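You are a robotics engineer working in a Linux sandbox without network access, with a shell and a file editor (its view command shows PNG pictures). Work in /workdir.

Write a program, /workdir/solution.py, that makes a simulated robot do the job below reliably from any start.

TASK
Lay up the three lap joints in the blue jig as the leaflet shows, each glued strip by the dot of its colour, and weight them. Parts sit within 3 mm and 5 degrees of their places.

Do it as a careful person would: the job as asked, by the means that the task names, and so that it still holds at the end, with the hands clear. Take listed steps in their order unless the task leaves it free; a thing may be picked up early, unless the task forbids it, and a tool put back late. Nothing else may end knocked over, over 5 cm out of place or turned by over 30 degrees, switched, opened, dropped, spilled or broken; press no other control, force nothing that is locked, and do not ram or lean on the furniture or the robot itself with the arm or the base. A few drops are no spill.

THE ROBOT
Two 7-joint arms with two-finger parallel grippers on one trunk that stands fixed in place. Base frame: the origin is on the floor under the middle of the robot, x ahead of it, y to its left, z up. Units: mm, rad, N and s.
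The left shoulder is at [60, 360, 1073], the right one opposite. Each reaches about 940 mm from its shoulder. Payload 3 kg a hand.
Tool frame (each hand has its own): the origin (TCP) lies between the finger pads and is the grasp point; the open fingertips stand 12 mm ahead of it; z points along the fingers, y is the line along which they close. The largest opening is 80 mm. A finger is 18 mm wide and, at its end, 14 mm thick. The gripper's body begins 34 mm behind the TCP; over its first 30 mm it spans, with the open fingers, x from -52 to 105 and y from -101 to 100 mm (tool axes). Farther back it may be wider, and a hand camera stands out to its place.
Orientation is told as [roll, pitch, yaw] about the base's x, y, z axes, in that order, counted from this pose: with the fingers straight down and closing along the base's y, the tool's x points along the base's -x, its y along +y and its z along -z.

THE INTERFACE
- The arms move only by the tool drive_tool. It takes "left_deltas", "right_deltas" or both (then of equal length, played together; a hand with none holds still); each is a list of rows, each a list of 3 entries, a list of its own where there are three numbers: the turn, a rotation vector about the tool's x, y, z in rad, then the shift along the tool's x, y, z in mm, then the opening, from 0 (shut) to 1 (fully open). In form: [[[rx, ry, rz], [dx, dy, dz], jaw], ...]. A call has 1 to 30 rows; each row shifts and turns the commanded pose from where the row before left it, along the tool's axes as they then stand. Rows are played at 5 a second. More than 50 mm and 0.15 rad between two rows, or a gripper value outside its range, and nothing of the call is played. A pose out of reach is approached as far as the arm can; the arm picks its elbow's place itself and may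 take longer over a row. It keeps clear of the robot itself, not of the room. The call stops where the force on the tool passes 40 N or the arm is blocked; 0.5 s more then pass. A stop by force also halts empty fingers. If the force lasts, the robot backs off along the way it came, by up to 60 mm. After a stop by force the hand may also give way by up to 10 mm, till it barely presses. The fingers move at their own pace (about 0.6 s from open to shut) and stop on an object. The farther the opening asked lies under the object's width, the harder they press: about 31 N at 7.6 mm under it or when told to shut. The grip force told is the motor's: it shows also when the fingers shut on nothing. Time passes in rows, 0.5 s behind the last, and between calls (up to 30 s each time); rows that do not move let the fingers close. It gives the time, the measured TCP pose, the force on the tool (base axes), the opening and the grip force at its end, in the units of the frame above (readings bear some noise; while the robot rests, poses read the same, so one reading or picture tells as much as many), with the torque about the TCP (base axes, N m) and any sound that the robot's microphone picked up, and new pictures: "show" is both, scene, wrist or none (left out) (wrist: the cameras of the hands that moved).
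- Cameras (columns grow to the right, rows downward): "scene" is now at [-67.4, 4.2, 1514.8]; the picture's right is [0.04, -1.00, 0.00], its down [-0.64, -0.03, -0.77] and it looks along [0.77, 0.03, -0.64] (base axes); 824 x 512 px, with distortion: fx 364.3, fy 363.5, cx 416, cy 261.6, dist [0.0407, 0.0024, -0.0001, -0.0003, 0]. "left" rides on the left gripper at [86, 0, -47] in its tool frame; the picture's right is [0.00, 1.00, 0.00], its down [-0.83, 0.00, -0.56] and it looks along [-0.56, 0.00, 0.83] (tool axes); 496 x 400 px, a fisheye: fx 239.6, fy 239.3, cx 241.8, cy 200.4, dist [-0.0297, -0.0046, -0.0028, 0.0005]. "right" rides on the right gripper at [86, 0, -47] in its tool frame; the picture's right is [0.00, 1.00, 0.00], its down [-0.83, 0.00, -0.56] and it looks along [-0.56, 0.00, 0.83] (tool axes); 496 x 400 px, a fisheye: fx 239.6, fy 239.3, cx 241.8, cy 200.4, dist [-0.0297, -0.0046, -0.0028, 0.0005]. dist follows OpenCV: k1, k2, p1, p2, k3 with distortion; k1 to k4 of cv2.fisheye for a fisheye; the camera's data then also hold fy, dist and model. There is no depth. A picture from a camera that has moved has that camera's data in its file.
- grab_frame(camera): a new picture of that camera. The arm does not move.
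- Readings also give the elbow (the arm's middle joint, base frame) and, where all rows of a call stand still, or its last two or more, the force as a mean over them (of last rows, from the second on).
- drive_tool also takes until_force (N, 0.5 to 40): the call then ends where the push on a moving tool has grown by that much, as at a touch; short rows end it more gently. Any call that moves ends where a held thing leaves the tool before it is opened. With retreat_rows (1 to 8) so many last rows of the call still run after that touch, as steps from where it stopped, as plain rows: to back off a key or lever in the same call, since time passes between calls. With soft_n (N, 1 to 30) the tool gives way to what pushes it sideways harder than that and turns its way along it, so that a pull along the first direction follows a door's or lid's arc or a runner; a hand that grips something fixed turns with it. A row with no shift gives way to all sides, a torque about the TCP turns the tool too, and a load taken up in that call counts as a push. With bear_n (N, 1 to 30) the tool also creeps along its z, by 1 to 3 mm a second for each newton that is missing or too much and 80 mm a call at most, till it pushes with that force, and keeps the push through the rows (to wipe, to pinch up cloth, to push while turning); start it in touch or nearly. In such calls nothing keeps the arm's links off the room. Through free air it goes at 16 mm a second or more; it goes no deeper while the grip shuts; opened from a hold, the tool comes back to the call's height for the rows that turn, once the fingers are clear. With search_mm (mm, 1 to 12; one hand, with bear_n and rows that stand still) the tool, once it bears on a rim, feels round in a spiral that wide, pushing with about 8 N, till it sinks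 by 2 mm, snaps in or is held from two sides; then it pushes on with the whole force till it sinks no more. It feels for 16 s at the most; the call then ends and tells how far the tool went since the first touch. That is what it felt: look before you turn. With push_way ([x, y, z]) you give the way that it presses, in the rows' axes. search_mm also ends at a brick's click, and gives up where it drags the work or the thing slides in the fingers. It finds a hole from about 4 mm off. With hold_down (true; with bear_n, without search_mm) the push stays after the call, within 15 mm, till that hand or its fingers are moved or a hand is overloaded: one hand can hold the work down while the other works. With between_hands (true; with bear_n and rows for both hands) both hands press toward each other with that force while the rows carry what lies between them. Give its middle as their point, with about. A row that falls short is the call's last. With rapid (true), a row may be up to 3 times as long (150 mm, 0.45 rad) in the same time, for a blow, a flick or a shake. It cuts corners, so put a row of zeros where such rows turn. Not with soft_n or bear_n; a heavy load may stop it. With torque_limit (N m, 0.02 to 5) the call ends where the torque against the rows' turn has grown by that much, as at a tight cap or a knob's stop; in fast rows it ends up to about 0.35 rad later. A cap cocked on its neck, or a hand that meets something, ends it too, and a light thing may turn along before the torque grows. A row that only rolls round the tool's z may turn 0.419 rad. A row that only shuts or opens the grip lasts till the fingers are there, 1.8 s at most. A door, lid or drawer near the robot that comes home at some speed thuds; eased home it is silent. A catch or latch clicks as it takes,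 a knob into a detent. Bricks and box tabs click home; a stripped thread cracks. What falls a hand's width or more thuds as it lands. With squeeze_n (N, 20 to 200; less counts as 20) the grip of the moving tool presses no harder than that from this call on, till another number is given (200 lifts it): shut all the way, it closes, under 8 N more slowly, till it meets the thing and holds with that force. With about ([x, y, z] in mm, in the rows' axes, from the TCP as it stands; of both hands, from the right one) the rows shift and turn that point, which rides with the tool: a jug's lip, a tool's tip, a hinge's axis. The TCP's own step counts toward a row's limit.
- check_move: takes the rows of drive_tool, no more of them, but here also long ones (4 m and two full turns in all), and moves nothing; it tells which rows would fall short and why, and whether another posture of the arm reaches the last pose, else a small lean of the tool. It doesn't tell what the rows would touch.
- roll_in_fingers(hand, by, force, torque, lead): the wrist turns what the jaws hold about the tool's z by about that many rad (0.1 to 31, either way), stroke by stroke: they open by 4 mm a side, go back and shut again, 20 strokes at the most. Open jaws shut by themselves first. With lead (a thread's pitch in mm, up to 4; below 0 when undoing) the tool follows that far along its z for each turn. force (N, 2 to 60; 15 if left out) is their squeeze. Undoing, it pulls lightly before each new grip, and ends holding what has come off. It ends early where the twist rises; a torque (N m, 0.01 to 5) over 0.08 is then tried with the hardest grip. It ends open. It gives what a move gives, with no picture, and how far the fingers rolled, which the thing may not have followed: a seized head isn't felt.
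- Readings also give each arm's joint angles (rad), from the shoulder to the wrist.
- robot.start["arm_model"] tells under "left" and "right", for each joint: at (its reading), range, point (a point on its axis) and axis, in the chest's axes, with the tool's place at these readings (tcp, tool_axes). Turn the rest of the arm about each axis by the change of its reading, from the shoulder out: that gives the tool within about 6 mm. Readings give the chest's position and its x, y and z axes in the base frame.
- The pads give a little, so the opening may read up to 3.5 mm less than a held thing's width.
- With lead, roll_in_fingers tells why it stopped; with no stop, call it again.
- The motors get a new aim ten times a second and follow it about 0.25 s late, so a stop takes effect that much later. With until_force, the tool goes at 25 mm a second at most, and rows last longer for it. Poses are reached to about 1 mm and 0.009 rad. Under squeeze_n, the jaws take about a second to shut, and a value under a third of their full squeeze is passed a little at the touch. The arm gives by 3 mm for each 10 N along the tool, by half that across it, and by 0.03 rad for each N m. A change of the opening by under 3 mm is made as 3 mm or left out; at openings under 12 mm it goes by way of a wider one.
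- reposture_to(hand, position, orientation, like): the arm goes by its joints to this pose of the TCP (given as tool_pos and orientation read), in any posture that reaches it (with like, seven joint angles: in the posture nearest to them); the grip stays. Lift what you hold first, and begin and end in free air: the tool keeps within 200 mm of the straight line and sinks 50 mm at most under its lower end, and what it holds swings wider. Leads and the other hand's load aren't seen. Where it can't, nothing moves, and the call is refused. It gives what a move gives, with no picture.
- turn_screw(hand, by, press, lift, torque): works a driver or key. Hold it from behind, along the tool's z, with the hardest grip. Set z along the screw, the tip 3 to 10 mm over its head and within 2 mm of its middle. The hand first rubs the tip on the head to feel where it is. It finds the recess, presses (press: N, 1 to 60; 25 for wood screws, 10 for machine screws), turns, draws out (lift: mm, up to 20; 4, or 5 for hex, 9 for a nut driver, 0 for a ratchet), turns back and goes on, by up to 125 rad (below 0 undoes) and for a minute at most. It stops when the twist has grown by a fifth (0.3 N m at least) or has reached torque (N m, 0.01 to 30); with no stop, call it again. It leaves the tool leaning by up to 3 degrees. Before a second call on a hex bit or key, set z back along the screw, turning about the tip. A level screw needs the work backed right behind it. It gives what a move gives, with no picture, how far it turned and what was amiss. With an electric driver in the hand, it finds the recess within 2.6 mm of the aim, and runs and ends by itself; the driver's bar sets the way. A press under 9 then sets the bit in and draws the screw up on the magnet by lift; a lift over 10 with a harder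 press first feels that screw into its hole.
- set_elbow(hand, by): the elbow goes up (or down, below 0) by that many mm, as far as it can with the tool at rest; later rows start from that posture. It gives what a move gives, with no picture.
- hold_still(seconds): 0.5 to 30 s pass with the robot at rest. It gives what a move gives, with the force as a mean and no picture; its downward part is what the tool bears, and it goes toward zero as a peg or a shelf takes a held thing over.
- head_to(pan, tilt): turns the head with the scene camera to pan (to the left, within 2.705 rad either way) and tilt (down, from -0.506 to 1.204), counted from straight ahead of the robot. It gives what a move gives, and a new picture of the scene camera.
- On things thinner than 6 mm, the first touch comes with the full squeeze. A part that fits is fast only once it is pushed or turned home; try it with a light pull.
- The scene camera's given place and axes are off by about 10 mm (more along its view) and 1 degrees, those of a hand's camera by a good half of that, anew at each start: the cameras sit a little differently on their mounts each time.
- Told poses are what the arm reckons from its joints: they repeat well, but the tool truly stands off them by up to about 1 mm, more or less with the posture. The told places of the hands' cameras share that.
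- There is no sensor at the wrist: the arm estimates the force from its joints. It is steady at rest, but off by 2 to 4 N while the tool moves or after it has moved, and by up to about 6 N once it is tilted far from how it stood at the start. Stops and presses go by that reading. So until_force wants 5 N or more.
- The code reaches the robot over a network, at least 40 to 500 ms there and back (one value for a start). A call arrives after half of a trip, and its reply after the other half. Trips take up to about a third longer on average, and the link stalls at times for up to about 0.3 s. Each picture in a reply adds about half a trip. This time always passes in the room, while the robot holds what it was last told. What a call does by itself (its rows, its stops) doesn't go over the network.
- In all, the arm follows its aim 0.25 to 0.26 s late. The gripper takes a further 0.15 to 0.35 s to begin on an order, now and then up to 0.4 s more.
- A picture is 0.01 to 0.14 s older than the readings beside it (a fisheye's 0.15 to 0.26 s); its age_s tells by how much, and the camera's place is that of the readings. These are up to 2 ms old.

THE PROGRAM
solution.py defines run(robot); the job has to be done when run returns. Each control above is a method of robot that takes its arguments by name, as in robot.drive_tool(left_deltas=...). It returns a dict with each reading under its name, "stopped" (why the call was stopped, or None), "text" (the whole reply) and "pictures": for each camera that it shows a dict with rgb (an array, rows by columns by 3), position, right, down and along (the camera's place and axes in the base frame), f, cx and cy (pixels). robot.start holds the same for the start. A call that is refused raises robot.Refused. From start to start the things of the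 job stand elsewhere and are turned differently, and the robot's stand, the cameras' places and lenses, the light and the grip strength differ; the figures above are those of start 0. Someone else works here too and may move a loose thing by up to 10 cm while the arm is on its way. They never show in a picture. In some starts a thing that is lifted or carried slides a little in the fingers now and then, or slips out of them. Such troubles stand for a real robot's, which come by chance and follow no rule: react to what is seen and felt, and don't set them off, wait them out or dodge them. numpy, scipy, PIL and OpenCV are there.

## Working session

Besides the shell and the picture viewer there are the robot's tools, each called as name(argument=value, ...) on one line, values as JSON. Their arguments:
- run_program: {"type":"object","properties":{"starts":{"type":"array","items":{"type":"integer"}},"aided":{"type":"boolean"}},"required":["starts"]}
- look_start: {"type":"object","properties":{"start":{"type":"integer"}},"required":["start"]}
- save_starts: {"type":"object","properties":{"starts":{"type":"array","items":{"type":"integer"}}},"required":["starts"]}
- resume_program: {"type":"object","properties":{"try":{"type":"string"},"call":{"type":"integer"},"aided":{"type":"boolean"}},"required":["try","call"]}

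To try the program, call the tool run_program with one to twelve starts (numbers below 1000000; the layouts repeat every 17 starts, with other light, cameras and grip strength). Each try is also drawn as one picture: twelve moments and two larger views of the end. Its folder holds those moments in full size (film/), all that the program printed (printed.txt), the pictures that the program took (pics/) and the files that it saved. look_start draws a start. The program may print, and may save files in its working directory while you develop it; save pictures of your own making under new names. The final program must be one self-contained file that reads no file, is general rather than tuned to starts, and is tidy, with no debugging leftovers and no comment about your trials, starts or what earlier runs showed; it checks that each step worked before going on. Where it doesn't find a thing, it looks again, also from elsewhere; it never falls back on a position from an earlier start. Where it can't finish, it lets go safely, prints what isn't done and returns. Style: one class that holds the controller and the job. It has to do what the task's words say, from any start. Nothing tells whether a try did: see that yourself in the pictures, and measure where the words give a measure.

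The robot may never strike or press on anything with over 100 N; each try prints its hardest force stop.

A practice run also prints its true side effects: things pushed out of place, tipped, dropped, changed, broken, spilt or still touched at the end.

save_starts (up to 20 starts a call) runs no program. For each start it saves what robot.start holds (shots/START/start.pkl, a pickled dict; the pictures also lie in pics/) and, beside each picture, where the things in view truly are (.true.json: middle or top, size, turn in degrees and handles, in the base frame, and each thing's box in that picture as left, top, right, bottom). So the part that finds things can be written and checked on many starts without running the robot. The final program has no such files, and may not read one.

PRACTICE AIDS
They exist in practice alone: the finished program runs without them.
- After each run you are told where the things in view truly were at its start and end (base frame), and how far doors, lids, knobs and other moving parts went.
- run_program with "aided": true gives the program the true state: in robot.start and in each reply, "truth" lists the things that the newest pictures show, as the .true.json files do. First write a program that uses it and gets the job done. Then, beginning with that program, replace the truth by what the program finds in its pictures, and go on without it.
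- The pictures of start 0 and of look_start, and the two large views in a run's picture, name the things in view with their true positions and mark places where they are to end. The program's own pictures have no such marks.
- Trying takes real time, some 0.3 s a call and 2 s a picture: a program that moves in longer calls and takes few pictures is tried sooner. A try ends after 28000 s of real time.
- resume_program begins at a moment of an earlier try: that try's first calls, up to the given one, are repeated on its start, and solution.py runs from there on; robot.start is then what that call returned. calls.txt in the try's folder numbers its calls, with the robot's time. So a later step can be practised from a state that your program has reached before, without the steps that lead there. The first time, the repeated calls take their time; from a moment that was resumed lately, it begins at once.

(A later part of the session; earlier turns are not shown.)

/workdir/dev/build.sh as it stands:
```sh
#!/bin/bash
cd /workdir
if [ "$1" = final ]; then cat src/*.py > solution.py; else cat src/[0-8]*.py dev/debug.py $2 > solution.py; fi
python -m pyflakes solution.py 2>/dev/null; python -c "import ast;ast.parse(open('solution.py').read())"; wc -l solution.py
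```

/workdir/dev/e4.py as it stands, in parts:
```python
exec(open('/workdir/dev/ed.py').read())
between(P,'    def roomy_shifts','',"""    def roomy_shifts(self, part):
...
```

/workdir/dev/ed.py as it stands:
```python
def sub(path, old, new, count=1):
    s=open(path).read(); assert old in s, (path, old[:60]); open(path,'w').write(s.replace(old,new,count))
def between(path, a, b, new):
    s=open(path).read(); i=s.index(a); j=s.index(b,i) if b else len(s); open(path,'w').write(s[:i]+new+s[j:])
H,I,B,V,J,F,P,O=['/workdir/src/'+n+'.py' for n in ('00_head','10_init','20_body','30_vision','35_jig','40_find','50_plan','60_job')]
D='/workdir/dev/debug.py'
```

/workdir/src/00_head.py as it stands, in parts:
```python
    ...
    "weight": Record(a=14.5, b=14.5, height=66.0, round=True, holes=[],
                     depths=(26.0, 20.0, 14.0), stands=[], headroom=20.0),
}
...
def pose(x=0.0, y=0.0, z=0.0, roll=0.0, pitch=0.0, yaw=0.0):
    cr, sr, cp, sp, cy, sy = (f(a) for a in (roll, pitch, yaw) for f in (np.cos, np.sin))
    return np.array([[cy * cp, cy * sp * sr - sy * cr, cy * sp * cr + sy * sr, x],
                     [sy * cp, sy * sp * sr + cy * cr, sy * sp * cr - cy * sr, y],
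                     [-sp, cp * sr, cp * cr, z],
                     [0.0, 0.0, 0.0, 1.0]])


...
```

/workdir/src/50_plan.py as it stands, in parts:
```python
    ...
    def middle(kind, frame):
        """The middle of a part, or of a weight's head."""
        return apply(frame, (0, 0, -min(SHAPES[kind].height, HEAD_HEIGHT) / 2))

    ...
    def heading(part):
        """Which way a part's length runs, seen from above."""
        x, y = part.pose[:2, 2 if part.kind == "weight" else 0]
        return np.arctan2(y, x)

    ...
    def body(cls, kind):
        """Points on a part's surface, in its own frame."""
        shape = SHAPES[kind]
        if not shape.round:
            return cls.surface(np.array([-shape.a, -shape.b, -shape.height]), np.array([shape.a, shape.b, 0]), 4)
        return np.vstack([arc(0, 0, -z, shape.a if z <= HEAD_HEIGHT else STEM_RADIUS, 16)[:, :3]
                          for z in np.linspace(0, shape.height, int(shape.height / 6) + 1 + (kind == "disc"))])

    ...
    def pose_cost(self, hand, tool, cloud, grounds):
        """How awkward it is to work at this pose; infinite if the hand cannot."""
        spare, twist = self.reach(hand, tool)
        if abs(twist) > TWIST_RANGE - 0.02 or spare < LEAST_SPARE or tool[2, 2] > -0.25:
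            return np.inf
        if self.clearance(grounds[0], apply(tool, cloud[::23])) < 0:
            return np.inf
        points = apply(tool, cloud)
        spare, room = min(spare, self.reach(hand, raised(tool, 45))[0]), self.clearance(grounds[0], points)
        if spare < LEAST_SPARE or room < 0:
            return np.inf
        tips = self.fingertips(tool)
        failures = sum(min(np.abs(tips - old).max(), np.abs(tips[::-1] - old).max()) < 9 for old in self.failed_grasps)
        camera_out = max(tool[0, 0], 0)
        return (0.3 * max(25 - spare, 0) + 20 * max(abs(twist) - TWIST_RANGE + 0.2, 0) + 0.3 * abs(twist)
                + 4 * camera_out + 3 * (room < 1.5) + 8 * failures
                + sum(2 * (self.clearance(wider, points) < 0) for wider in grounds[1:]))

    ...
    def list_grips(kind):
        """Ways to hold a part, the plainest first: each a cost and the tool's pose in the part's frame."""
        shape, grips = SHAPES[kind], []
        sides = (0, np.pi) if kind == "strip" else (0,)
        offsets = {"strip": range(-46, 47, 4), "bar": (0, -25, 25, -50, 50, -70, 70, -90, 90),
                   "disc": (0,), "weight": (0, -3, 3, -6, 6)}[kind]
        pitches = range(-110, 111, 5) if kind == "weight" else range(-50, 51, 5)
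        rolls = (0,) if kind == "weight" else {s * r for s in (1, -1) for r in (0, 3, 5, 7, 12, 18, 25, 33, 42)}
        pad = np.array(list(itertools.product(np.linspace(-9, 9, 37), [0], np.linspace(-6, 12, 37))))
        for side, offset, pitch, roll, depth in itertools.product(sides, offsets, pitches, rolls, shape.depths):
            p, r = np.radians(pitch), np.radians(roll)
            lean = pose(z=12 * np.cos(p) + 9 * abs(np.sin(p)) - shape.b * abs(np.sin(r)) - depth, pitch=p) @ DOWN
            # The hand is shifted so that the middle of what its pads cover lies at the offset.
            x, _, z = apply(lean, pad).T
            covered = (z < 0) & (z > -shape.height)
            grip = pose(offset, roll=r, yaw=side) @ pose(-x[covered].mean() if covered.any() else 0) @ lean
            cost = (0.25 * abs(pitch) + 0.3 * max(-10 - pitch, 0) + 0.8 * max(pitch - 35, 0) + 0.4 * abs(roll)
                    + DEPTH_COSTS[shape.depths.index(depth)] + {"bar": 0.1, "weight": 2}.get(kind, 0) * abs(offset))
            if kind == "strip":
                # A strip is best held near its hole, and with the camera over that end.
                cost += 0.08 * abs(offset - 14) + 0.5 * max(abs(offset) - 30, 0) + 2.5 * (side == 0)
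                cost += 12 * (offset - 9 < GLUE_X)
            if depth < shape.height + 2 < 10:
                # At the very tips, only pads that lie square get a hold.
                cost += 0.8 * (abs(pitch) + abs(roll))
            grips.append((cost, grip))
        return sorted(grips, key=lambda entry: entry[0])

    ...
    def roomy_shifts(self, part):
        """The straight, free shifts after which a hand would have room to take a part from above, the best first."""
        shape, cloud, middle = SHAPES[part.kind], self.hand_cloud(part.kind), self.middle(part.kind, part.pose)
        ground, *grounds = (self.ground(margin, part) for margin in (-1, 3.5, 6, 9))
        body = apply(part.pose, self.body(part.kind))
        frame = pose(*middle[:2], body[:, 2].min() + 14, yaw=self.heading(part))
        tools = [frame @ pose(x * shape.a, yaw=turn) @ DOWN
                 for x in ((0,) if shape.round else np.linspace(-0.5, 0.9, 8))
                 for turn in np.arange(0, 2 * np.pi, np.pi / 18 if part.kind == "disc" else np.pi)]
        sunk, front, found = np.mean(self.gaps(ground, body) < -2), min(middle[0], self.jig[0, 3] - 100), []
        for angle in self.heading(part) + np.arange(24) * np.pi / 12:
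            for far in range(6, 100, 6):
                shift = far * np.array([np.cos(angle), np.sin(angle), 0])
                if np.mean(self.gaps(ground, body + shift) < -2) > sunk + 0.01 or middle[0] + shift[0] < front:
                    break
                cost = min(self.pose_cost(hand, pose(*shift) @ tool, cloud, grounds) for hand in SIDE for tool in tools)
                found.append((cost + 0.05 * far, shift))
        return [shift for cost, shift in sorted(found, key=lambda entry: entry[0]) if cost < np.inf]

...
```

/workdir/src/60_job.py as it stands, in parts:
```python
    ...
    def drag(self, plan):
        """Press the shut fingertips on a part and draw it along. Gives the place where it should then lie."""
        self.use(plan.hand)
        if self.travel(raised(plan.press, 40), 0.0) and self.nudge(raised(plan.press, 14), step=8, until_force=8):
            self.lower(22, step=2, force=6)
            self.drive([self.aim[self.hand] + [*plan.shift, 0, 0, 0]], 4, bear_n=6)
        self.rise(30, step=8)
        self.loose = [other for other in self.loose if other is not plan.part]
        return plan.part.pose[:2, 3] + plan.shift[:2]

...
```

View /workdir/dev/a.png

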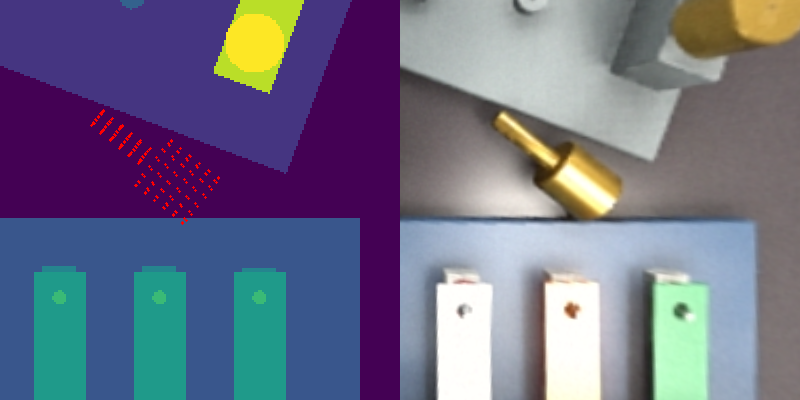

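```bash
cd /workdir; cat > dev/e5.py <<'E'
exec(open('/workdir/dev/ed.py').read())
sub(H,'depths=(26.0, 20.0, 14.0)','depths=(26.0, 20.0, 14.0, 37.0)')
sub(P,'"weight": (0, -3, 3, -6, 6)','"weight": (0, -3, 3, -5, 5, -7, 7)')
sub(P,'''        failures = sum(min(np.abs(tips - old).max(), np.abs(tips[::-1] - old).max()) < 9 for old in self.failed_grasps)
''','''        failures = sum(max(1 - min(np.abs(tips - old).max(), np.abs(tips[::-1] - old).max()) / 40, 0)
                       for old in self.failed_grasps)
''')
sub(P,'+ 8 * failures','+ 12 * failures')
sub(O,"4, bear_n=6)","4, bear_n=5, until_force=8)")
E
python dev/e5.py; python dev/t22.py 018_start10:153 018_start10:170 016_start1:83 018_start9:154; awk '/== LAY weight on the silver/,0' runs/018_start9/log.txt | grep -A6 "DRAG" | cut -c1-170 | head -24;  grep -A5 "DRAG" runs/018_start3/log.txt runs/018_start10/log.txt -h | grep "NOT THERE" | cut -c1-170
```

```text
018_start10:153 [None, None] 4s
    None 0s
018_start10:170 [None, None] 4s
    None 0s
016_start1:83 [None, (96, 'right', '[-8.00 0.00 -28.00 | 0.0 -90.0 0.0]')] 5s
018_start9:154 [None, None] 4s
    (array([-24.,  19.,   0.]), 'right', '[758.53 -389.57 878.94 | 0.0 -0.0 51.8]') 0s
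  DRAG [-24.  19.   0.] right [758.58 -389.55 879.00 | 0.0 -0.0 51.9] part [756.47 -404.40 852.29 | -178.7 89.2 83.2]
   t1231.0 r [797.30 -409.60 960.30 | -0.2 -0.1 57.2] miss [-1.   0.1  0.2 -4.  -2.  -2. ] F [-0.3, -1.1, -1.3] w 80.0 sp 63  
   t1233.3 r [757.00 -390.20 946.40 | -0.1 -0.0 51.8] miss [-1.6 -0.7  0.1 -2.   0.  -2. ] F [0.3, -1.9, -3.0] w 0.0 sp 105  
   t1236.3 r [759.80 -388.50 893.20 | -0.1 -0.0 51.9] miss [-0.8  0.  -0.1 -2.   0.   0. ] F [-0.1, -1.6, 0.0] w 0.0 sp 107  
   t1239.4 r [760.20 -388.80 879.50 | 0.0 0.1 51.9] miss [0. 0. 0. 0. 0. 0.] F [-0.2, -1.5, 0.5] w 0.0 sp 106 NOT THERE stopped in row 11 (right hand): the force on the t
   t1241.9 r [737.00 -371.40 878.70 | -0.5 -0.1 51.8] miss [0. 0. 0. 0. 0. 0.] F [1.7, -2.5, 5.9] w 0.0 sp 132 NOT THERE None 
   t1243.6 r [736.40 -370.00 905.30 | -0.1 0.2 51.7] miss [-0.6  1.4 -3.4  8.   6.  -2. ] F [-1.5, -1.9, -1.6] w 0.0 sp 129  
--
  DRAG [-24.   1.   0.] right [754.27 -379.20 878.84 | 0.0 -0.0 41.7] part [757.32 -393.88 852.30 | -123.4 89.7 158.3]
   t1279.3 r [727.50 -393.60 956.40 | 0.6 0.2 57.4] miss [ 0.   0.7 -3.7 10.   3.   2. ] F [0.2, -1.8, -0.8] w 79.4 sp 130  
   t1281.6 r [754.50 -378.00 942.00 | 0.8 0.3 41.6] miss [ 0.2  1.2 -4.3 14.   5.  -2.2] F [0.2, -2.0, -1.1] w 0.0 sp 105  
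   t1284.4 r [754.40 -378.70 893.50 | -0.3 -0.1 41.8] miss [ 0.1  1.5 -3.8 12.5  6.7  0.8] F [0.0, -1.1, 0.9] w 0.0 sp 113  
   t1287.6 r [754.50 -379.20 878.80 | -0.3 -0.1 41.8] miss [0. 0. 0. 0. 0. 0.] F [0.0, -1.7, 1.4] w 0.0 sp 114 NOT THERE stopped in row 11 (right hand): the force on the 
   t1289.7 r [729.60 -377.50 874.70 | -0.4 -0.2 41.8] miss [0. 0. 0. 0. 0. 0.] F [0.6, -1.6, 0.8] w 0.0 sp 139 NOT THERE None 
   t1291.5 r [730.20 -378.00 905.80 | -0.4 -0.3 41.8] miss [ 0.6 -0.5  1.1  0.  -2.   0. ] F [-0.5, -1.7, -2.1] w 0.0 sp 137  
--
  DRAG [-32. -16.   0.] right [764.25 -348.20 879.15 | 0.0 -0.0 56.1] part [755.88 -360.64 853.01 | -0.7 88.6 -124.7]
   t1391.8 r [709.90 -483.70 960.50 | 0.1 0.1 57.1] miss [-0.4  0.1  0.4  2.   2.  -3. ] F [0.2, -1.8, -1.1] w 80.0 sp 138  
   t1394.3 r [764.50 -348.00 946.30 | -0.1 0.1 55.8] miss [ 0.3  0.2  0.  -2.   2.  -4.5] F [-1.6, -0.8, -1.2] w 0.0 sp 98  
   t1397.3 r [764.60 -348.20 893.40 | 0.0 -0.0 56.4] miss [ 0.4 -0.   0.1  0.   0.  -2.3] F [0.7, -1.3, 0.7] w 0.0 sp 102  
   t1400.5 r [765.10 -349.00 878.90 | 0.0 -0.0 56.4] miss [0. 0. 0. 0. 0. 0.] F [-0.6, -0.6, 1.1] w 0.0 sp 102 NOT THERE stopped in row 11 (right hand): the force on the 
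   t1403.2 r [733.30 -363.80 878.70 | -0.5 -0.3 56.4] miss [0. 0. 0. 0. 0. 0.] F [5.2, 0.2, 7.3] w 0.0 sp 136 NOT THERE None 
   t1404.9 r [731.70 -364.20 905.10 | 0.0 -0.0 56.4] miss [-1.6 -0.4 -3.6  9.   6.  -1. ] F [-1.2, -1.5, -3.0] w 0.0 sp 134  
   t434.7 r [720.50 -495.00 853.70 | -0.1 -0.0 -1.8] miss [0. 0. 0. 0. 0. 0.] F [-0.7, -0.4, 1.1] w 0.0 sp 133 NOT THERE stopped in row 11 (right hand): the force on the 
   t436.8 r [697.00 -493.80 853.70 | -0.1 -0.1 -1.9] miss [0. 0. 0. 0. 0. 0.] F [1.0, -1.1, 5.4] w 0.0 sp 157 NOT THERE None 
   t638.9 r [721.00 -437.40 853.60 | -0.1 0.1 -3.2] miss [0. 0. 0. 0. 0. 0.] F [-2.0, -1.2, 0.7] w 0.0 sp 141 NOT THERE stopped in row 11 (right hand): the force on the t
   t640.4 r [709.70 -439.50 853.70 | 0.0 -0.1 -3.2] miss [0. 0. 0. 0. 0. 0.] F [0.2, 0.4, 5.4] w 0.0 sp 153 NOT THERE None 
   t398.4 r [799.20 -85.10 850.50 | 0.0 -0.1 -89.1] miss [0. 0. 0. 0. 0. 0.] F [0.0, 0.4, 0.8] w 0.0 sp 18 NOT THERE stopped in row 10 (right hand): the force on the tool
   t402.1 r [739.60 -87.10 842.30 | 0.1 -0.0 -89.1] miss [0. 0. 0. 0. 0. 0.] F [4.9, -0.5, 4.5] w 0.0 sp 75 NOT THERE None 
   t546.5 r [792.60 -87.00 845.20 | 0.0 0.2 -89.5] miss [0. 0. 0. 0. 0. 0.] F [1.1, 0.9, 2.1] w 0.0 sp 26 NOT THERE stopped in row 11 (right hand): the force on the tool 
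   t550.0 r [741.10 -101.10 845.30 | 0.2 0.3 -89.5] miss [0. 0. 0. 0. 0. 0.] F [2.4, 2.1, 6.5] w 0.0 sp 79 NOT THERE None 
   t873.0 l [747.40 102.50 874.00 | -0.1 -0.3 -68.5] miss [0. 0. 0. 0. 0. 0.] F [-1.1, -0.7, 6.5] w 0.0 sp 74 NOT THERE stopped in row 8 (left hand): the force on the too
   t876.6 l [727.00 152.60 869.00 | -0.2 -0.3 -68.5] miss [0. 0. 0. 0. 0. 0.] F [-0.1, -4.6, 4.4] w 0.0 sp 109 NOT THERE None 
```

```bash
cd /workdir; cat > dev/e6.py <<'E'
exec(open('/workdir/dev/ed.py').read())
sub(P,'''        frame = pose(*middle[:2], body[:, 2].min() + 14, yaw=self.heading(part))
''','''        tips = body[:, 2].min() + (10 if part.kind == "weight" else 2)
        frame = pose(*middle[:2], tips + 12, yaw=self.heading(part))
''')
E
python dev/e6.py; python dev/t22.py 018_start10:153 018_start10:170 018_start9:154; dev/build.sh; cat > dev/check.py <<'E'
# verdict from the true end poses that a run's reply gave (pasted files are not available), so use the log only
E
rm dev/check.py; ls runs/017_start53 | grep -v "^v[0-9]"
```

```text
018_start10:153 [None, None] 4s
    (array([-61., -26.,   0.]), 'right', '[768.90 -88.79 872.55 | 0.0 -0.0 -21.5]') 0s
018_start10:170 [None, None] 4s
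    None 0s
018_start9:154 [None, None] 4s
    (array([-24.,  19.,   0.]), 'right', '[758.53 -389.57 878.94 | 0.0 -0.0 51.8]') 0s
1564 solution.py
calls.txt
film
film.png
log.txt
pics
printed.txt
solution.py
```

run_program(starts=[100,101,102,103,104,105,106,107,108,109])

```text
start 100: the program ran to its end; ended at 583 s after 279 calls; force stops 0; side effects: none; picture: runs/019_start100/film.png
truly, at the start (base frame, mm): bonding jig middle [710.0, -100.0, 864.0], turned -90.0 degrees; glued aluminium strip middle [746.0, 105.0, 847.0], turned -94.0 degrees; spacer disc middle [708.0, -344.0, 847.0], turned -72.0 degrees; plain aluminium strip middle [753.0, 225.0, 847.0], turned -94.0 degrees; plunger weight middle [771.0, -324.0, 873.0], turned -72.0 degrees; glued copper strip middle [638.0, 232.0, 847.0], turned -94.0 degrees; spacer disc middle [724.0, -397.0, 847.0], turned -72.0 degrees; plain copper strip middle [688.0, 109.0, 847.0], turned -94.0 degrees; plunger weight middle [787.0, -377.0, 873.0], turned -72.0 degrees; glued laminate strip middle [695.0, 228.0, 847.0], turned -94.0 degrees; spacer disc middle [741.0, -449.0, 847.0], turned -72.0 degrees; plain laminate strip middle [630.0, 112.0, 847.0], turned -94.0 degrees; plunger weight middle [804.0, -429.0, 873.0], turned -72.0 degrees; guide bar middle [667.0, -415.0, 851.0], turned -72.0 degrees; parts board middle [686.0, 169.0, 838.0], turned -94.0 degrees; parts board middle [720.0, -398.0, 853.0], turned -72.0 degrees
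truly, at the end (base frame, mm): bonding jig middle [710.0, -100.0, 864.0], turned -90.0 degrees; glued aluminium strip middle [660.0, -56.0, 855.0], turned -89.0 degrees; plain aluminium strip middle [660.0, -144.0, 858.0], turned -90.0 degrees; plunger weight middle [659.0, -101.0, 892.0], turned -79.0 degrees; glued copper strip middle [710.0, -56.0, 855.0], turned -90.0 degrees; plain copper strip middle [710.0, -144.0, 858.0], turned -90.0 degrees; plunger weight middle [759.0, -101.0, 892.0], turned -66.0 degrees; glued laminate strip middle [760.0, -56.0, 855.0], turned -90.0 degrees; plain laminate strip middle [760.0, -144.0, 858.0], turned -91.0 degrees; plunger weight middle [709.0, -101.0, 892.0], turned -73.0 degrees; guide bar middle [710.0, -100.0, 885.0], turned 0.0 degrees; small dumbbell middle [675.0, -699.0, 875.0], turned -90.0 degrees; parts board middle [720.0, -398.0, 853.0], turned -72.0 degrees
truly, parts that move: second island drawer slides from 0 (shut) to 360 (open) mm: 0 at the start, 0 to 0 on the way, 0 at the end
The three lap joints are laid up and weighted.

start 101: the program ran to its end; ended at 523 s after 281 calls; force stops 0; side effects: none; picture: runs/019_start101/film.png
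truly, at the start (base frame, mm): bonding jig middle [760.0, 0.0, 864.0], turned -90.0 degrees; glued aluminium strip middle [796.0, 226.0, 847.0], turned -87.0 degrees; spacer disc middle [765.0, -215.0, 847.0], turned -87.0 degrees; plain aluminium strip middle [788.0, 346.0, 847.0], turned -87.0 degrees; plunger weight middle [831.0, -211.0, 873.0], turned -87.0 degrees; glued copper strip middle [673.0, 339.0, 847.0], turned -87.0 degrees; spacer disc middle [768.0, -270.0, 847.0], turned -87.0 degrees; plain copper strip middle [738.0, 223.0, 847.0], turned -87.0 degrees; plunger weight middle [834.0, -266.0, 873.0], turned -87.0 degrees; glued laminate strip middle [731.0, 342.0, 847.0], turned -87.0 degrees; spacer disc middle [772.0, -324.0, 847.0], turned -87.0 degrees; plain laminate strip middle [680.0, 219.0, 847.0], turned -87.0 degrees; plunger weight middle [837.0, -320.0, 873.0], turned -87.0 degrees; guide bar middle [708.0, -273.0, 851.0], turned -87.0 degrees; parts board middle [764.0, -270.0, 853.0], turned -87.0 degrees; parts board middle [728.0, 282.0, 838.0], turned -87.0 degrees
truly, at the end (base frame, mm): bonding jig middle [760.0, 0.0, 864.0], turned -90.0 degrees; glued aluminium strip middle [711.0, 44.0, 855.0], turned -90.0 degrees; plain aluminium strip middle [710.0, -43.0, 858.0], turned -90.0 degrees; plunger weight middle [709.0, 0.0, 892.0], turned -93.0 degrees; glued copper strip middle [760.0, 43.0, 855.0], turned -90.0 degrees; plain copper strip middle [761.0, -43.0, 858.0], turned -90.0 degrees; plunger weight middle [808.0, 0.0, 892.0], turned -111.0 degrees; glued laminate strip middle [811.0, 44.0, 855.0], turned -90.0 degrees; plain laminate strip middle [810.0, -44.0, 858.0], turned -90.0 degrees; plunger weight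 middle [760.0, -1.0, 892.0], turned -87.0 degrees; guide bar middle [759.0, 0.0, 885.0], turned -180.0 degrees; small dumbbell middle [725.0, -599.0, 875.0], turned -90.0 degrees; small dumbbell middle [725.0, -653.0, 875.0], turned -90.0 degrees; small dumbbell middle [725.0, -707.0, 875.0], turned -90.0 degrees
truly, parts that move: second island drawer slides from 0 (shut) to 360 (open) mm: 0 at the start, 0 to 0 on the way, 0 at the end
The three lap joints are laid up and weighted.

start 102: the program ran to its end; ended at 545 s after 284 calls; force stops 0; side effects: none; picture: runs/019_start102/film.png
truly, at the start (base frame, mm): bonding jig middle [710.0, 50.0, 864.0], turned -90.0 degrees; glued aluminium strip middle [789.0, 281.0, 847.0], turned -88.0 degrees; spacer disc middle [723.0, -200.0, 847.0], turned -98.0 degrees; plain aluminium strip middle [786.0, 401.0, 847.0], turned -88.0 degrees; plunger weight middle [789.0, -209.0, 873.0], turned -98.0 degrees; glued copper strip middle [670.0, 397.0, 847.0], turned -88.0 degrees; spacer disc middle [716.0, -254.0, 847.0], turned -98.0 degrees; plain copper strip middle [731.0, 279.0, 847.0], turned -88.0 degrees; plunger weight middle [781.0, -263.0, 873.0], turned -98.0 degrees; glued laminate strip middle [728.0, 399.0, 847.0], turned -88.0 degrees; spacer disc middle [708.0, -309.0, 847.0], turned -98.0 degrees; plain laminate strip middle [673.0, 277.0, 847.0], turned -88.0 degrees; plunger weight middle [773.0, -318.0, 873.0], turned -98.0 degrees; guide bar middle [656.0, -246.0, 851.0], turned -98.0 degrees; parts board middle [712.0, -254.0, 853.0], turned -98.0 degrees; parts board middle [723.0, 339.0, 838.0], turned -88.0 degrees
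truly, at the end (base frame, mm): bonding jig middle [649.0, 68.0, 864.0], turned -92.0 degrees; glued aluminium strip middle [601.0, 113.0, 855.0], turned -92.0 degrees; plain aluminium strip middle [598.0, 26.0, 858.0], turned -92.0 degrees; plunger weight middle [598.0, 68.0, 892.0], turned -111.0 degrees; glued copper strip middle [651.0, 112.0, 855.0], turned -92.0 degrees; plain copper strip middle [648.0, 24.0, 858.0], turned -92.0 degrees; plunger weight middle [648.0, 67.0, 892.0], turned -112.0 degrees; glued laminate strip middle [701.0, 110.0, 855.0], turned -92.0 degrees; spacer disc middle [696.0, -16.0, 855.0], turned -52.0 degrees; plain laminate strip middle [698.0, 22.0, 858.0], turned -92.0 degrees; plunger weight middle [699.0, 65.0, 892.0], turned -82.0 degrees; guide bar middle [649.0, 67.0, 885.0], turned 178.0 degrees; small dumbbell middle [675.0, -549.0, 875.0], turned -90.0 degrees; small dumbbell middle [675.0, -603.0, 875.0], turned -90.0 degrees; small dumbbell middle [675.0, -657.0, 875.0], turned -90.0 degrees; ageing tube middle [754.0, -549.0, 888.0], turned -90.0 degrees
truly, parts that move: second island drawer slides from 0 (shut) to 360 (open) mm: 0 at the start, 0 to 0 on the way, 0 at the end
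The three lap joints are laid up and weighted.

start 103: the program ran to its end; ended at 533 s after 280 calls; force stops 0; side effects: none; picture: runs/019_start103/film.png
truly, at the start (base frame, mm): bonding jig middle [710.0, 0.0, 864.0], turned -90.0 degrees; glued aluminium strip middle [771.0, 260.0, 847.0], turned -82.0 degrees; spacer disc middle [737.0, -214.0, 847.0], turned -91.0 degrees; plain aluminium strip middle [754.0, 379.0, 847.0], turned -82.0 degrees; plunger weight middle [803.0, -215.0, 873.0], turned -91.0 degrees; glued copper strip middle [640.0, 363.0, 847.0], turned -82.0 degrees; spacer disc middle [736.0, -269.0, 847.0], turned -91.0 degrees; plain copper strip middle [714.0, 252.0, 847.0], turned -82.0 degrees; plunger weight middle [802.0, -270.0, 873.0], turned -91.0 degrees; glued laminate strip middle [697.0, 371.0, 847.0], turned -82.0 degrees; spacer disc middle [735.0, -324.0, 847.0], turned -91.0 degrees; plain laminate strip middle [656.0, 244.0, 847.0], turned -82.0 degrees; plunger weight middle [801.0, -325.0, 873.0], turned -91.0 degrees; guide bar middle [676.0, -268.0, 851.0], turned -91.0 degrees; parts board middle [699.0, 311.0, 838.0], turned -82.0 degrees; parts board middle [732.0, -269.0, 853.0], turned -91.0 degrees
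truly, at the end (base frame, mm): bonding jig middle [710.0, 0.0, 864.0], turned -90.0 degrees; glued aluminium strip middle [660.0, 44.0, 855.0], turned -90.0 degrees; plain aluminium strip middle [660.0, -43.0, 858.0], turned -90.0 degrees; plunger weight middle [760.0, 0.0, 892.0], turned -73.0 degrees; glued copper strip middle [711.0, 44.0, 855.0], turned -90.0 degrees; plain copper strip middle [710.0, -43.0, 858.0], turned -90.0 degrees; plunger weight middle [659.0, -1.0, 892.0], turned -104.0 degrees; glued laminate strip middle [760.0, 44.0, 855.0], turned -90.0 degrees; spacer disc middle [760.0, -81.0, 855.0], turned -44.0 degrees; plain laminate strip middle [760.0, -44.0, 858.0], turned -90.0 degrees; plunger weight middle [709.0, -1.0, 892.0], turned -97.0 degrees; guide bar middle [710.0, 0.0, 885.0], turned -180.0 degrees; small dumbbell middle [675.0, -599.0, 875.0], turned -90.0 degrees; small dumbbell middle [675.0, -653.0, 875.0], turned -90.0 degrees; small dumbbell middle [675.0, -707.0, 875.0], turned -90.0 degrees; ageing tube middle [754.0, -599.0, 888.0], turned -90.0 degrees
truly, parts that move: second island drawer slides from 0 (shut) to 360 (open) mm: 0 at the start, 0 to 0 on the way, 0 at the end
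The three lap joints are laid up and weighted.

start 104: the program ran to its end; ended at 567 s after 291 calls; force stops 0; side effects: none; picture: runs/019_start104/film.png
truly, at the start (base frame, mm): bonding jig middle [704.0, -164.0, 864.0], turned -172.0 degrees; glued aluminium strip middle [763.0, 86.0, 847.0], turned -92.0 degrees; spacer disc middle [699.0, -373.0, 847.0], turned -83.0 degrees; plain aluminium strip middle [766.0, 206.0, 847.0], turned -92.0 degrees; plunger weight middle [765.0, -364.0, 873.0], turned -83.0 degrees; glued copper strip middle [651.0, 209.0, 847.0], turned -92.0 degrees; spacer disc middle [706.0, -427.0, 847.0], turned -83.0 degrees; plain copper strip middle [705.0, 88.0, 847.0], turned -92.0 degrees; plunger weight middle [772.0, -419.0, 873.0], turned -83.0 degrees; glued laminate strip middle [709.0, 207.0, 847.0], turned -92.0 degrees; spacer disc middle [713.0, -482.0, 847.0], turned -83.0 degrees; plain laminate strip middle [647.0, 89.0, 847.0], turned -92.0 degrees; plunger weight middle [779.0, -474.0, 873.0], turned -83.0 degrees; guide bar middle [647.0, -435.0, 851.0], turned -83.0 degrees; parts board middle [702.0, -428.0, 853.0], turned -83.0 degrees
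truly, at the end (base frame, mm): bonding jig middle [728.0, -93.0, 864.0], turned -174.0 degrees; glued aluminium strip middle [767.0, -39.0, 855.0], turned -174.0 degrees; spacer disc middle [647.0, -101.0, 855.0], turned -40.0 degrees; plain aluminium strip middle [680.0, -48.0, 858.0], turned -174.0 degrees; plunger weight middle [728.0, -94.0, 892.0], turned -65.0 degrees; glued copper strip middle [771.0, -88.0, 855.0], turned -174.0 degrees; spacer disc middle [642.0, -51.0, 855.0], turned -90.0 degrees; plain copper strip middle [685.0, -98.0, 858.0], turned -174.0 degrees; plunger weight middle [723.0, -45.0, 892.0], turned -53.0 degrees; glued laminate strip middle [777.0, -138.0, 855.0], turned -174.0 degrees; spacer disc middle [652.0, -152.0, 855.0], turned -119.0 degrees; plain laminate strip middle [689.0, -147.0, 858.0], turned -174.0 degrees; plunger weight middle [733.0, -144.0, 892.0], turned -65.0 degrees; guide bar middle [728.0, -94.0, 885.0], turned 96.0 degrees; parts board middle [702.0, -428.0, 853.0], turned -83.0 degrees; small dumbbell middle [675.0, -749.0, 875.0], turned -90.0 degrees
truly, parts that move: second island drawer slides from 0 (shut) to 360 (open) mm: 0 at the start, 0 to 0 on the way, 0 at the end
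The three lap joints are laid up and weighted.

start 105: the program ran to its end; ended at 974 s after 415 calls; force stops 0; side effects: none; picture: runs/019_start105/film.png
truly, at the start (base frame, mm): bonding jig middle [710.0, -150.0, 864.0], turned -90.0 degrees; glued aluminium strip middle [764.0, 78.0, 847.0], turned -94.0 degrees; spacer disc middle [739.0, -409.0, 847.0], turned -102.0 degrees; plain aluminium strip middle [772.0, 198.0, 847.0], turned -94.0 degrees; plunger weight middle [804.0, -423.0, 873.0], turned -102.0 degrees; glued copper strip middle [656.0, 205.0, 847.0], turned -94.0 degrees; spacer disc middle [727.0, -463.0, 847.0], turned -102.0 degrees; plain copper strip middle [706.0, 82.0, 847.0], turned -94.0 degrees; plunger weight middle [792.0, -477.0, 873.0], turned -102.0 degrees; glued laminate strip middle [714.0, 202.0, 847.0], turned -94.0 degrees; spacer disc middle [716.0, -517.0, 847.0], turned -102.0 degrees; plain laminate strip middle [648.0, 86.0, 847.0], turned -94.0 degrees; plunger weight middle [780.0, -531.0, 873.0], turned -102.0 degrees; guide bar middle [669.0, -450.0, 851.0], turned -102.0 degrees; parts board middle [724.0, -462.0, 853.0], turned -102.0 degrees
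truly, at the end (base frame, mm): bonding jig middle [710.0, -150.0, 864.0], turned -90.0 degrees; glued aluminium strip middle [660.0, -106.0, 855.0], turned -90.0 degrees; plain aluminium strip middle [660.0, -193.0, 858.0], turned -90.0 degrees; plunger weight middle [659.0, -150.0, 892.0], turned -105.0 degrees; glued copper strip middle [710.0, -106.0, 855.0], turned -90.0 degrees; spacer disc middle [660.0, -231.0, 855.0], turned -6.0 degrees; plain copper strip middle [710.0, -194.0, 858.0], turned -90.0 degrees; plunger weight middle [709.0, -151.0, 892.0], turned -96.0 degrees; glued laminate strip middle [760.0, -106.0, 855.0], turned -90.0 degrees; plain laminate strip middle [760.0, -194.0, 858.0], turned -90.0 degrees; plunger weight middle [760.0, -151.0, 892.0], turned -72.0 degrees; guide bar middle [710.0, -151.0, 885.0], turned 180.0 degrees; parts board middle [723.0, -462.0, 853.0], turned -102.0 degrees; small dumbbell middle [675.0, -749.0, 875.0], turned -90.0 degrees
truly, parts that move: second island drawer slides from 0 (shut) to 360 (open) mm: 0 at the start, 0 to 0 on the way, 0 at the end
The three lap joints are laid up and weighted.

start 106: the program ran to its end; ended at 587 s after 278 calls; force stops 0; side effects: none; picture: runs/019_start106/film.png
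truly, at the start (base frame, mm): bonding jig middle [760.0, -100.0, 864.0], turned -90.0 degrees; glued aluminium strip middle [786.0, 119.0, 847.0], turned -88.0 degrees; spacer disc middle [765.0, -310.0, 847.0], turned -90.0 degrees; plain aluminium strip middle [782.0, 239.0, 847.0], turned -88.0 degrees; plunger weight middle [831.0, -310.0, 873.0], turned -90.0 degrees; glued copper strip middle [667.0, 235.0, 847.0], turned -88.0 degrees; spacer disc middle [764.0, -365.0, 847.0], turned -90.0 degrees; plain copper strip middle [728.0, 117.0, 847.0], turned -88.0 degrees; plunger weight middle [830.0, -365.0, 873.0], turned -90.0 degrees; glued laminate strip middle [724.0, 237.0, 847.0], turned -88.0 degrees; spacer disc middle [764.0, -420.0, 847.0], turned -90.0 degrees; plain laminate strip middle [670.0, 115.0, 847.0], turned -88.0 degrees; plunger weight middle [830.0, -420.0, 873.0], turned -90.0 degrees; guide bar middle [704.0, -365.0, 851.0], turned -90.0 degrees; parts board middle [720.0, 177.0, 838.0], turned -88.0 degrees; parts board middle [760.0, -365.0, 853.0], turned -90.0 degrees
truly, at the end (base frame, mm): bonding jig middle [760.0, -100.0, 864.0], turned -90.0 degrees; glued aluminium strip middle [710.0, -56.0, 855.0], turned -90.0 degrees; plain aluminium strip middle [710.0, -143.0, 858.0], turned -90.0 degrees; plunger weight middle [759.0, -100.0, 892.0], turned -96.0 degrees; glued copper strip middle [760.0, -56.0, 855.0], turned -90.0 degrees; plain copper strip middle [760.0, -144.0, 858.0], turned -90.0 degrees; plunger weight middle [709.0, -99.0, 892.0], turned -90.0 degrees; glued laminate strip middle [810.0, -56.0, 855.0], turned -90.0 degrees; plain laminate strip middle [810.0, -144.0, 858.0], turned -89.0 degrees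; plunger weight middle [809.0, -101.0, 892.0], turned -84.0 degrees; guide bar middle [759.0, -100.0, 885.0], turned 180.0 degrees
truly, parts that move: second island drawer slides from 0 (shut) to 360 (open) mm: 0 at the start, 0 to 0 on the way, 0 at the end
The three lap joints are laid up and weighted.

start 107: the program ran to its end; ended at 512 s after 275 calls; force stops 0; side effects: none; picture: runs/019_start107/film.png
truly, at the start (base frame, mm): bonding jig middle [760.0, 50.0, 864.0], turned -90.0 degrees; glued aluminium strip middle [803.0, 268.0, 847.0], turned -87.0 degrees; spacer disc middle [763.0, -143.0, 847.0], turned -91.0 degrees; plain aluminium strip middle [796.0, 388.0, 847.0], turned -87.0 degrees; plunger weight middle [829.0, -145.0, 873.0], turned -91.0 degrees; glued copper strip middle [680.0, 381.0, 847.0], turned -87.0 degrees; spacer disc middle [762.0, -198.0, 847.0], turned -91.0 degrees; plain copper strip middle [745.0, 265.0, 847.0], turned -87.0 degrees; plunger weight middle [828.0, -200.0, 873.0], turned -91.0 degrees; glued laminate strip middle [738.0, 385.0, 847.0], turned -87.0 degrees; spacer disc middle [761.0, -253.0, 847.0], turned -91.0 degrees; plain laminate strip middle [687.0, 261.0, 847.0], turned -87.0 degrees; plunger weight middle [826.0, -255.0, 873.0], turned -91.0 degrees; guide bar middle [702.0, -197.0, 851.0], turned -91.0 degrees; parts board middle [758.0, -198.0, 853.0], turned -91.0 degrees
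truly, at the end (base frame, mm): bonding jig middle [760.0, 50.0, 864.0], turned -90.0 degrees; glued aluminium strip middle [710.0, 94.0, 855.0], turned -90.0 degrees; plain aluminium strip middle [710.0, 6.0, 858.0], turned -90.0 degrees; plunger weight middle [810.0, 49.0, 892.0], turned -139.0 degrees; glued copper strip middle [760.0, 94.0, 855.0], turned -90.0 degrees; spacer disc middle [810.0, -32.0, 855.0], turned -37.0 degrees; plain copper strip middle [760.0, 7.0, 858.0], turned -90.0 degrees; plunger weight middle [760.0, 50.0, 892.0], turned -98.0 degrees; glued laminate strip middle [810.0, 94.0, 855.0], turned -90.0 degrees; plain laminate strip middle [810.0, 6.0, 858.0], turned -90.0 degrees; plunger weight middle [709.0, 50.0, 892.0], turned -103.0 degrees; guide bar middle [760.0, 50.0, 885.0], turned -180.0 degrees; small dumbbell middle [725.0, -549.0, 875.0], turned -90.0 degrees; small dumbbell middle [725.0, -603.0, 875.0], turned -90.0 degrees; small dumbbell middle [725.0, -657.0, 875.0], turned -90.0 degrees
truly, parts that move: second island drawer slides from 0 (shut) to 360 (open) mm: 0 at the start, 0 to 0 on the way, 0 at the end
The three lap joints are laid up and weighted.

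start 108: the program ran to its end; ended at 515 s after 301 calls; force stops 0; side effects: none; picture: runs/019_start108/film.png
truly, at the start (base frame, mm): bonding jig middle [710.0, -50.0, 864.0], turned -90.0 degrees; glued aluminium strip middle [743.0, 158.0, 847.0], turned -106.0 degrees; spacer disc middle [684.0, -306.0, 847.0], turned -89.0 degrees; plain aluminium strip middle [775.0, 273.0, 847.0], turned -106.0 degrees; plunger weight middle [750.0, -306.0, 873.0], turned -89.0 degrees; glued copper strip middle [664.0, 305.0, 847.0], turned -106.0 degrees; spacer disc middle [684.0, -361.0, 847.0], turned -89.0 degrees; plain copper strip middle [687.0, 174.0, 847.0], turned -106.0 degrees; plunger weight middle [750.0, -361.0, 873.0], turned -89.0 degrees; glued laminate strip middle [720.0, 289.0, 847.0], turned -106.0 degrees; spacer disc middle [685.0, -416.0, 847.0], turned -89.0 degrees; plain laminate strip middle [631.0, 189.0, 847.0], turned -106.0 degrees; plunger weight middle [751.0, -416.0, 873.0], turned -89.0 degrees; guide bar middle [624.0, -362.0, 851.0], turned -89.0 degrees; parts board middle [697.0, 233.0, 838.0], turned -106.0 degrees; parts board middle [680.0, -361.0, 853.0], turned -89.0 degrees
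truly, at the end (base frame, mm): bonding jig middle [710.0, -50.0, 864.0], turned -90.0 degrees; glued aluminium strip middle [660.0, -6.0, 855.0], turned -90.0 degrees; plain aluminium strip middle [660.0, -93.0, 858.0], turned -90.0 degrees; plunger weight middle [659.0, -51.0, 892.0], turned -90.0 degrees; glued copper strip middle [709.0, -6.0, 855.0], turned -90.0 degrees; plain copper strip middle [710.0, -94.0, 858.0], turned -90.0 degrees; plunger weight middle [709.0, -51.0, 892.0], turned -83.0 degrees; glued laminate strip middle [760.0, -6.0, 855.0], turned -90.0 degrees; spacer disc middle [759.0, -131.0, 855.0], turned -48.0 degrees; plain laminate strip middle [760.0, -94.0, 858.0], turned -90.0 degrees; plunger weight middle [759.0, -51.0, 892.0], turned -65.0 degrees; guide bar middle [710.0, -51.0, 885.0], turned 180.0 degrees; small dumbbell middle [675.0, -649.0, 875.0], turned -90.0 degrees; parts board middle [680.0, -361.0, 853.0], turned -89.0 degrees; small dumbbell middle [675.0, -703.0, 875.0], turned -90.0 degrees; ageing tube middle [754.0, -649.0, 888.0], turned -90.0 degrees
truly, parts that move: second island drawer slides from 0 (shut) to 360 (open) mm: 0 at the start, 0 to 0 on the way, 0 at the end
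The three lap joints are laid up and weighted.

start 109: the program ran to its end; ended at 526 s after 275 calls; force stops 0; side effects: none; picture: runs/019_start109/film.png
truly, at the start (base frame, mm): bonding jig middle [710.0, 0.0, 864.0], turned -90.0 degrees; glued aluminium strip middle [767.0, 233.0, 847.0], turned -98.0 degrees; spacer disc middle [691.0, -235.0, 847.0], turned -95.0 degrees; plain aluminium strip middle [783.0, 351.0, 847.0], turned -98.0 degrees; plunger weight middle [757.0, -241.0, 873.0], turned -95.0 degrees; glued copper strip middle [668.0, 367.0, 847.0], turned -98.0 degrees; spacer disc middle [686.0, -290.0, 847.0], turned -95.0 degrees; plain copper strip middle [709.0, 241.0, 847.0], turned -98.0 degrees; plunger weight middle [752.0, -295.0, 873.0], turned -95.0 degrees; glued laminate strip middle [725.0, 359.0, 847.0], turned -98.0 degrees; spacer disc middle [682.0, -345.0, 847.0], turned -95.0 degrees; plain laminate strip middle [652.0, 248.0, 847.0], turned -98.0 degrees; plunger weight middle [747.0, -350.0, 873.0], turned -95.0 degrees; guide bar middle [626.0, -285.0, 851.0], turned -95.0 degrees; parts board middle [711.0, 301.0, 838.0], turned -98.0 degrees; parts board middle [682.0, -290.0, 853.0], turned -95.0 degrees
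truly, at the end (base frame, mm): bonding jig middle [710.0, 0.0, 864.0], turned -90.0 degrees; glued aluminium strip middle [661.0, 44.0, 855.0], turned -90.0 degrees; plain aluminium strip middle [660.0, -43.0, 858.0], turned -90.0 degrees; plunger weight middle [659.0, -1.0, 892.0], turned -106.0 degrees; glued copper strip middle [710.0, 44.0, 855.0], turned -90.0 degrees; plain copper strip middle [710.0, -44.0, 858.0], turned -90.0 degrees; plunger weight middle [760.0, -1.0, 892.0], turned -71.0 degrees; glued laminate strip middle [760.0, 43.0, 855.0], turned -90.0 degrees; spacer disc middle [760.0, -82.0, 855.0], turned -40.0 degrees; plain laminate strip middle [760.0, -44.0, 858.0], turned -90.0 degrees; plunger weight middle [709.0, -1.0, 892.0], turned -101.0 degrees; guide bar middle [710.0, 0.0, 885.0], turned 180.0 degrees; small dumbbell middle [675.0, -599.0, 875.0], turned -90.0 degrees; small dumbbell middle [675.0, -653.0, 875.0], turned -90.0 degrees; small dumbbell middle [675.0, -707.0, 875.0], turned -90.0 degrees; ageing tube middle [754.0, -599.0, 888.0], turned -90.0 degrees
truly, parts that move: second island drawer slides from 0 (shut) to 360 (open) mm: 0 at the start, 0 to 0 on the way, 0 at the end
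The three lap joints are laid up and weighted.
```

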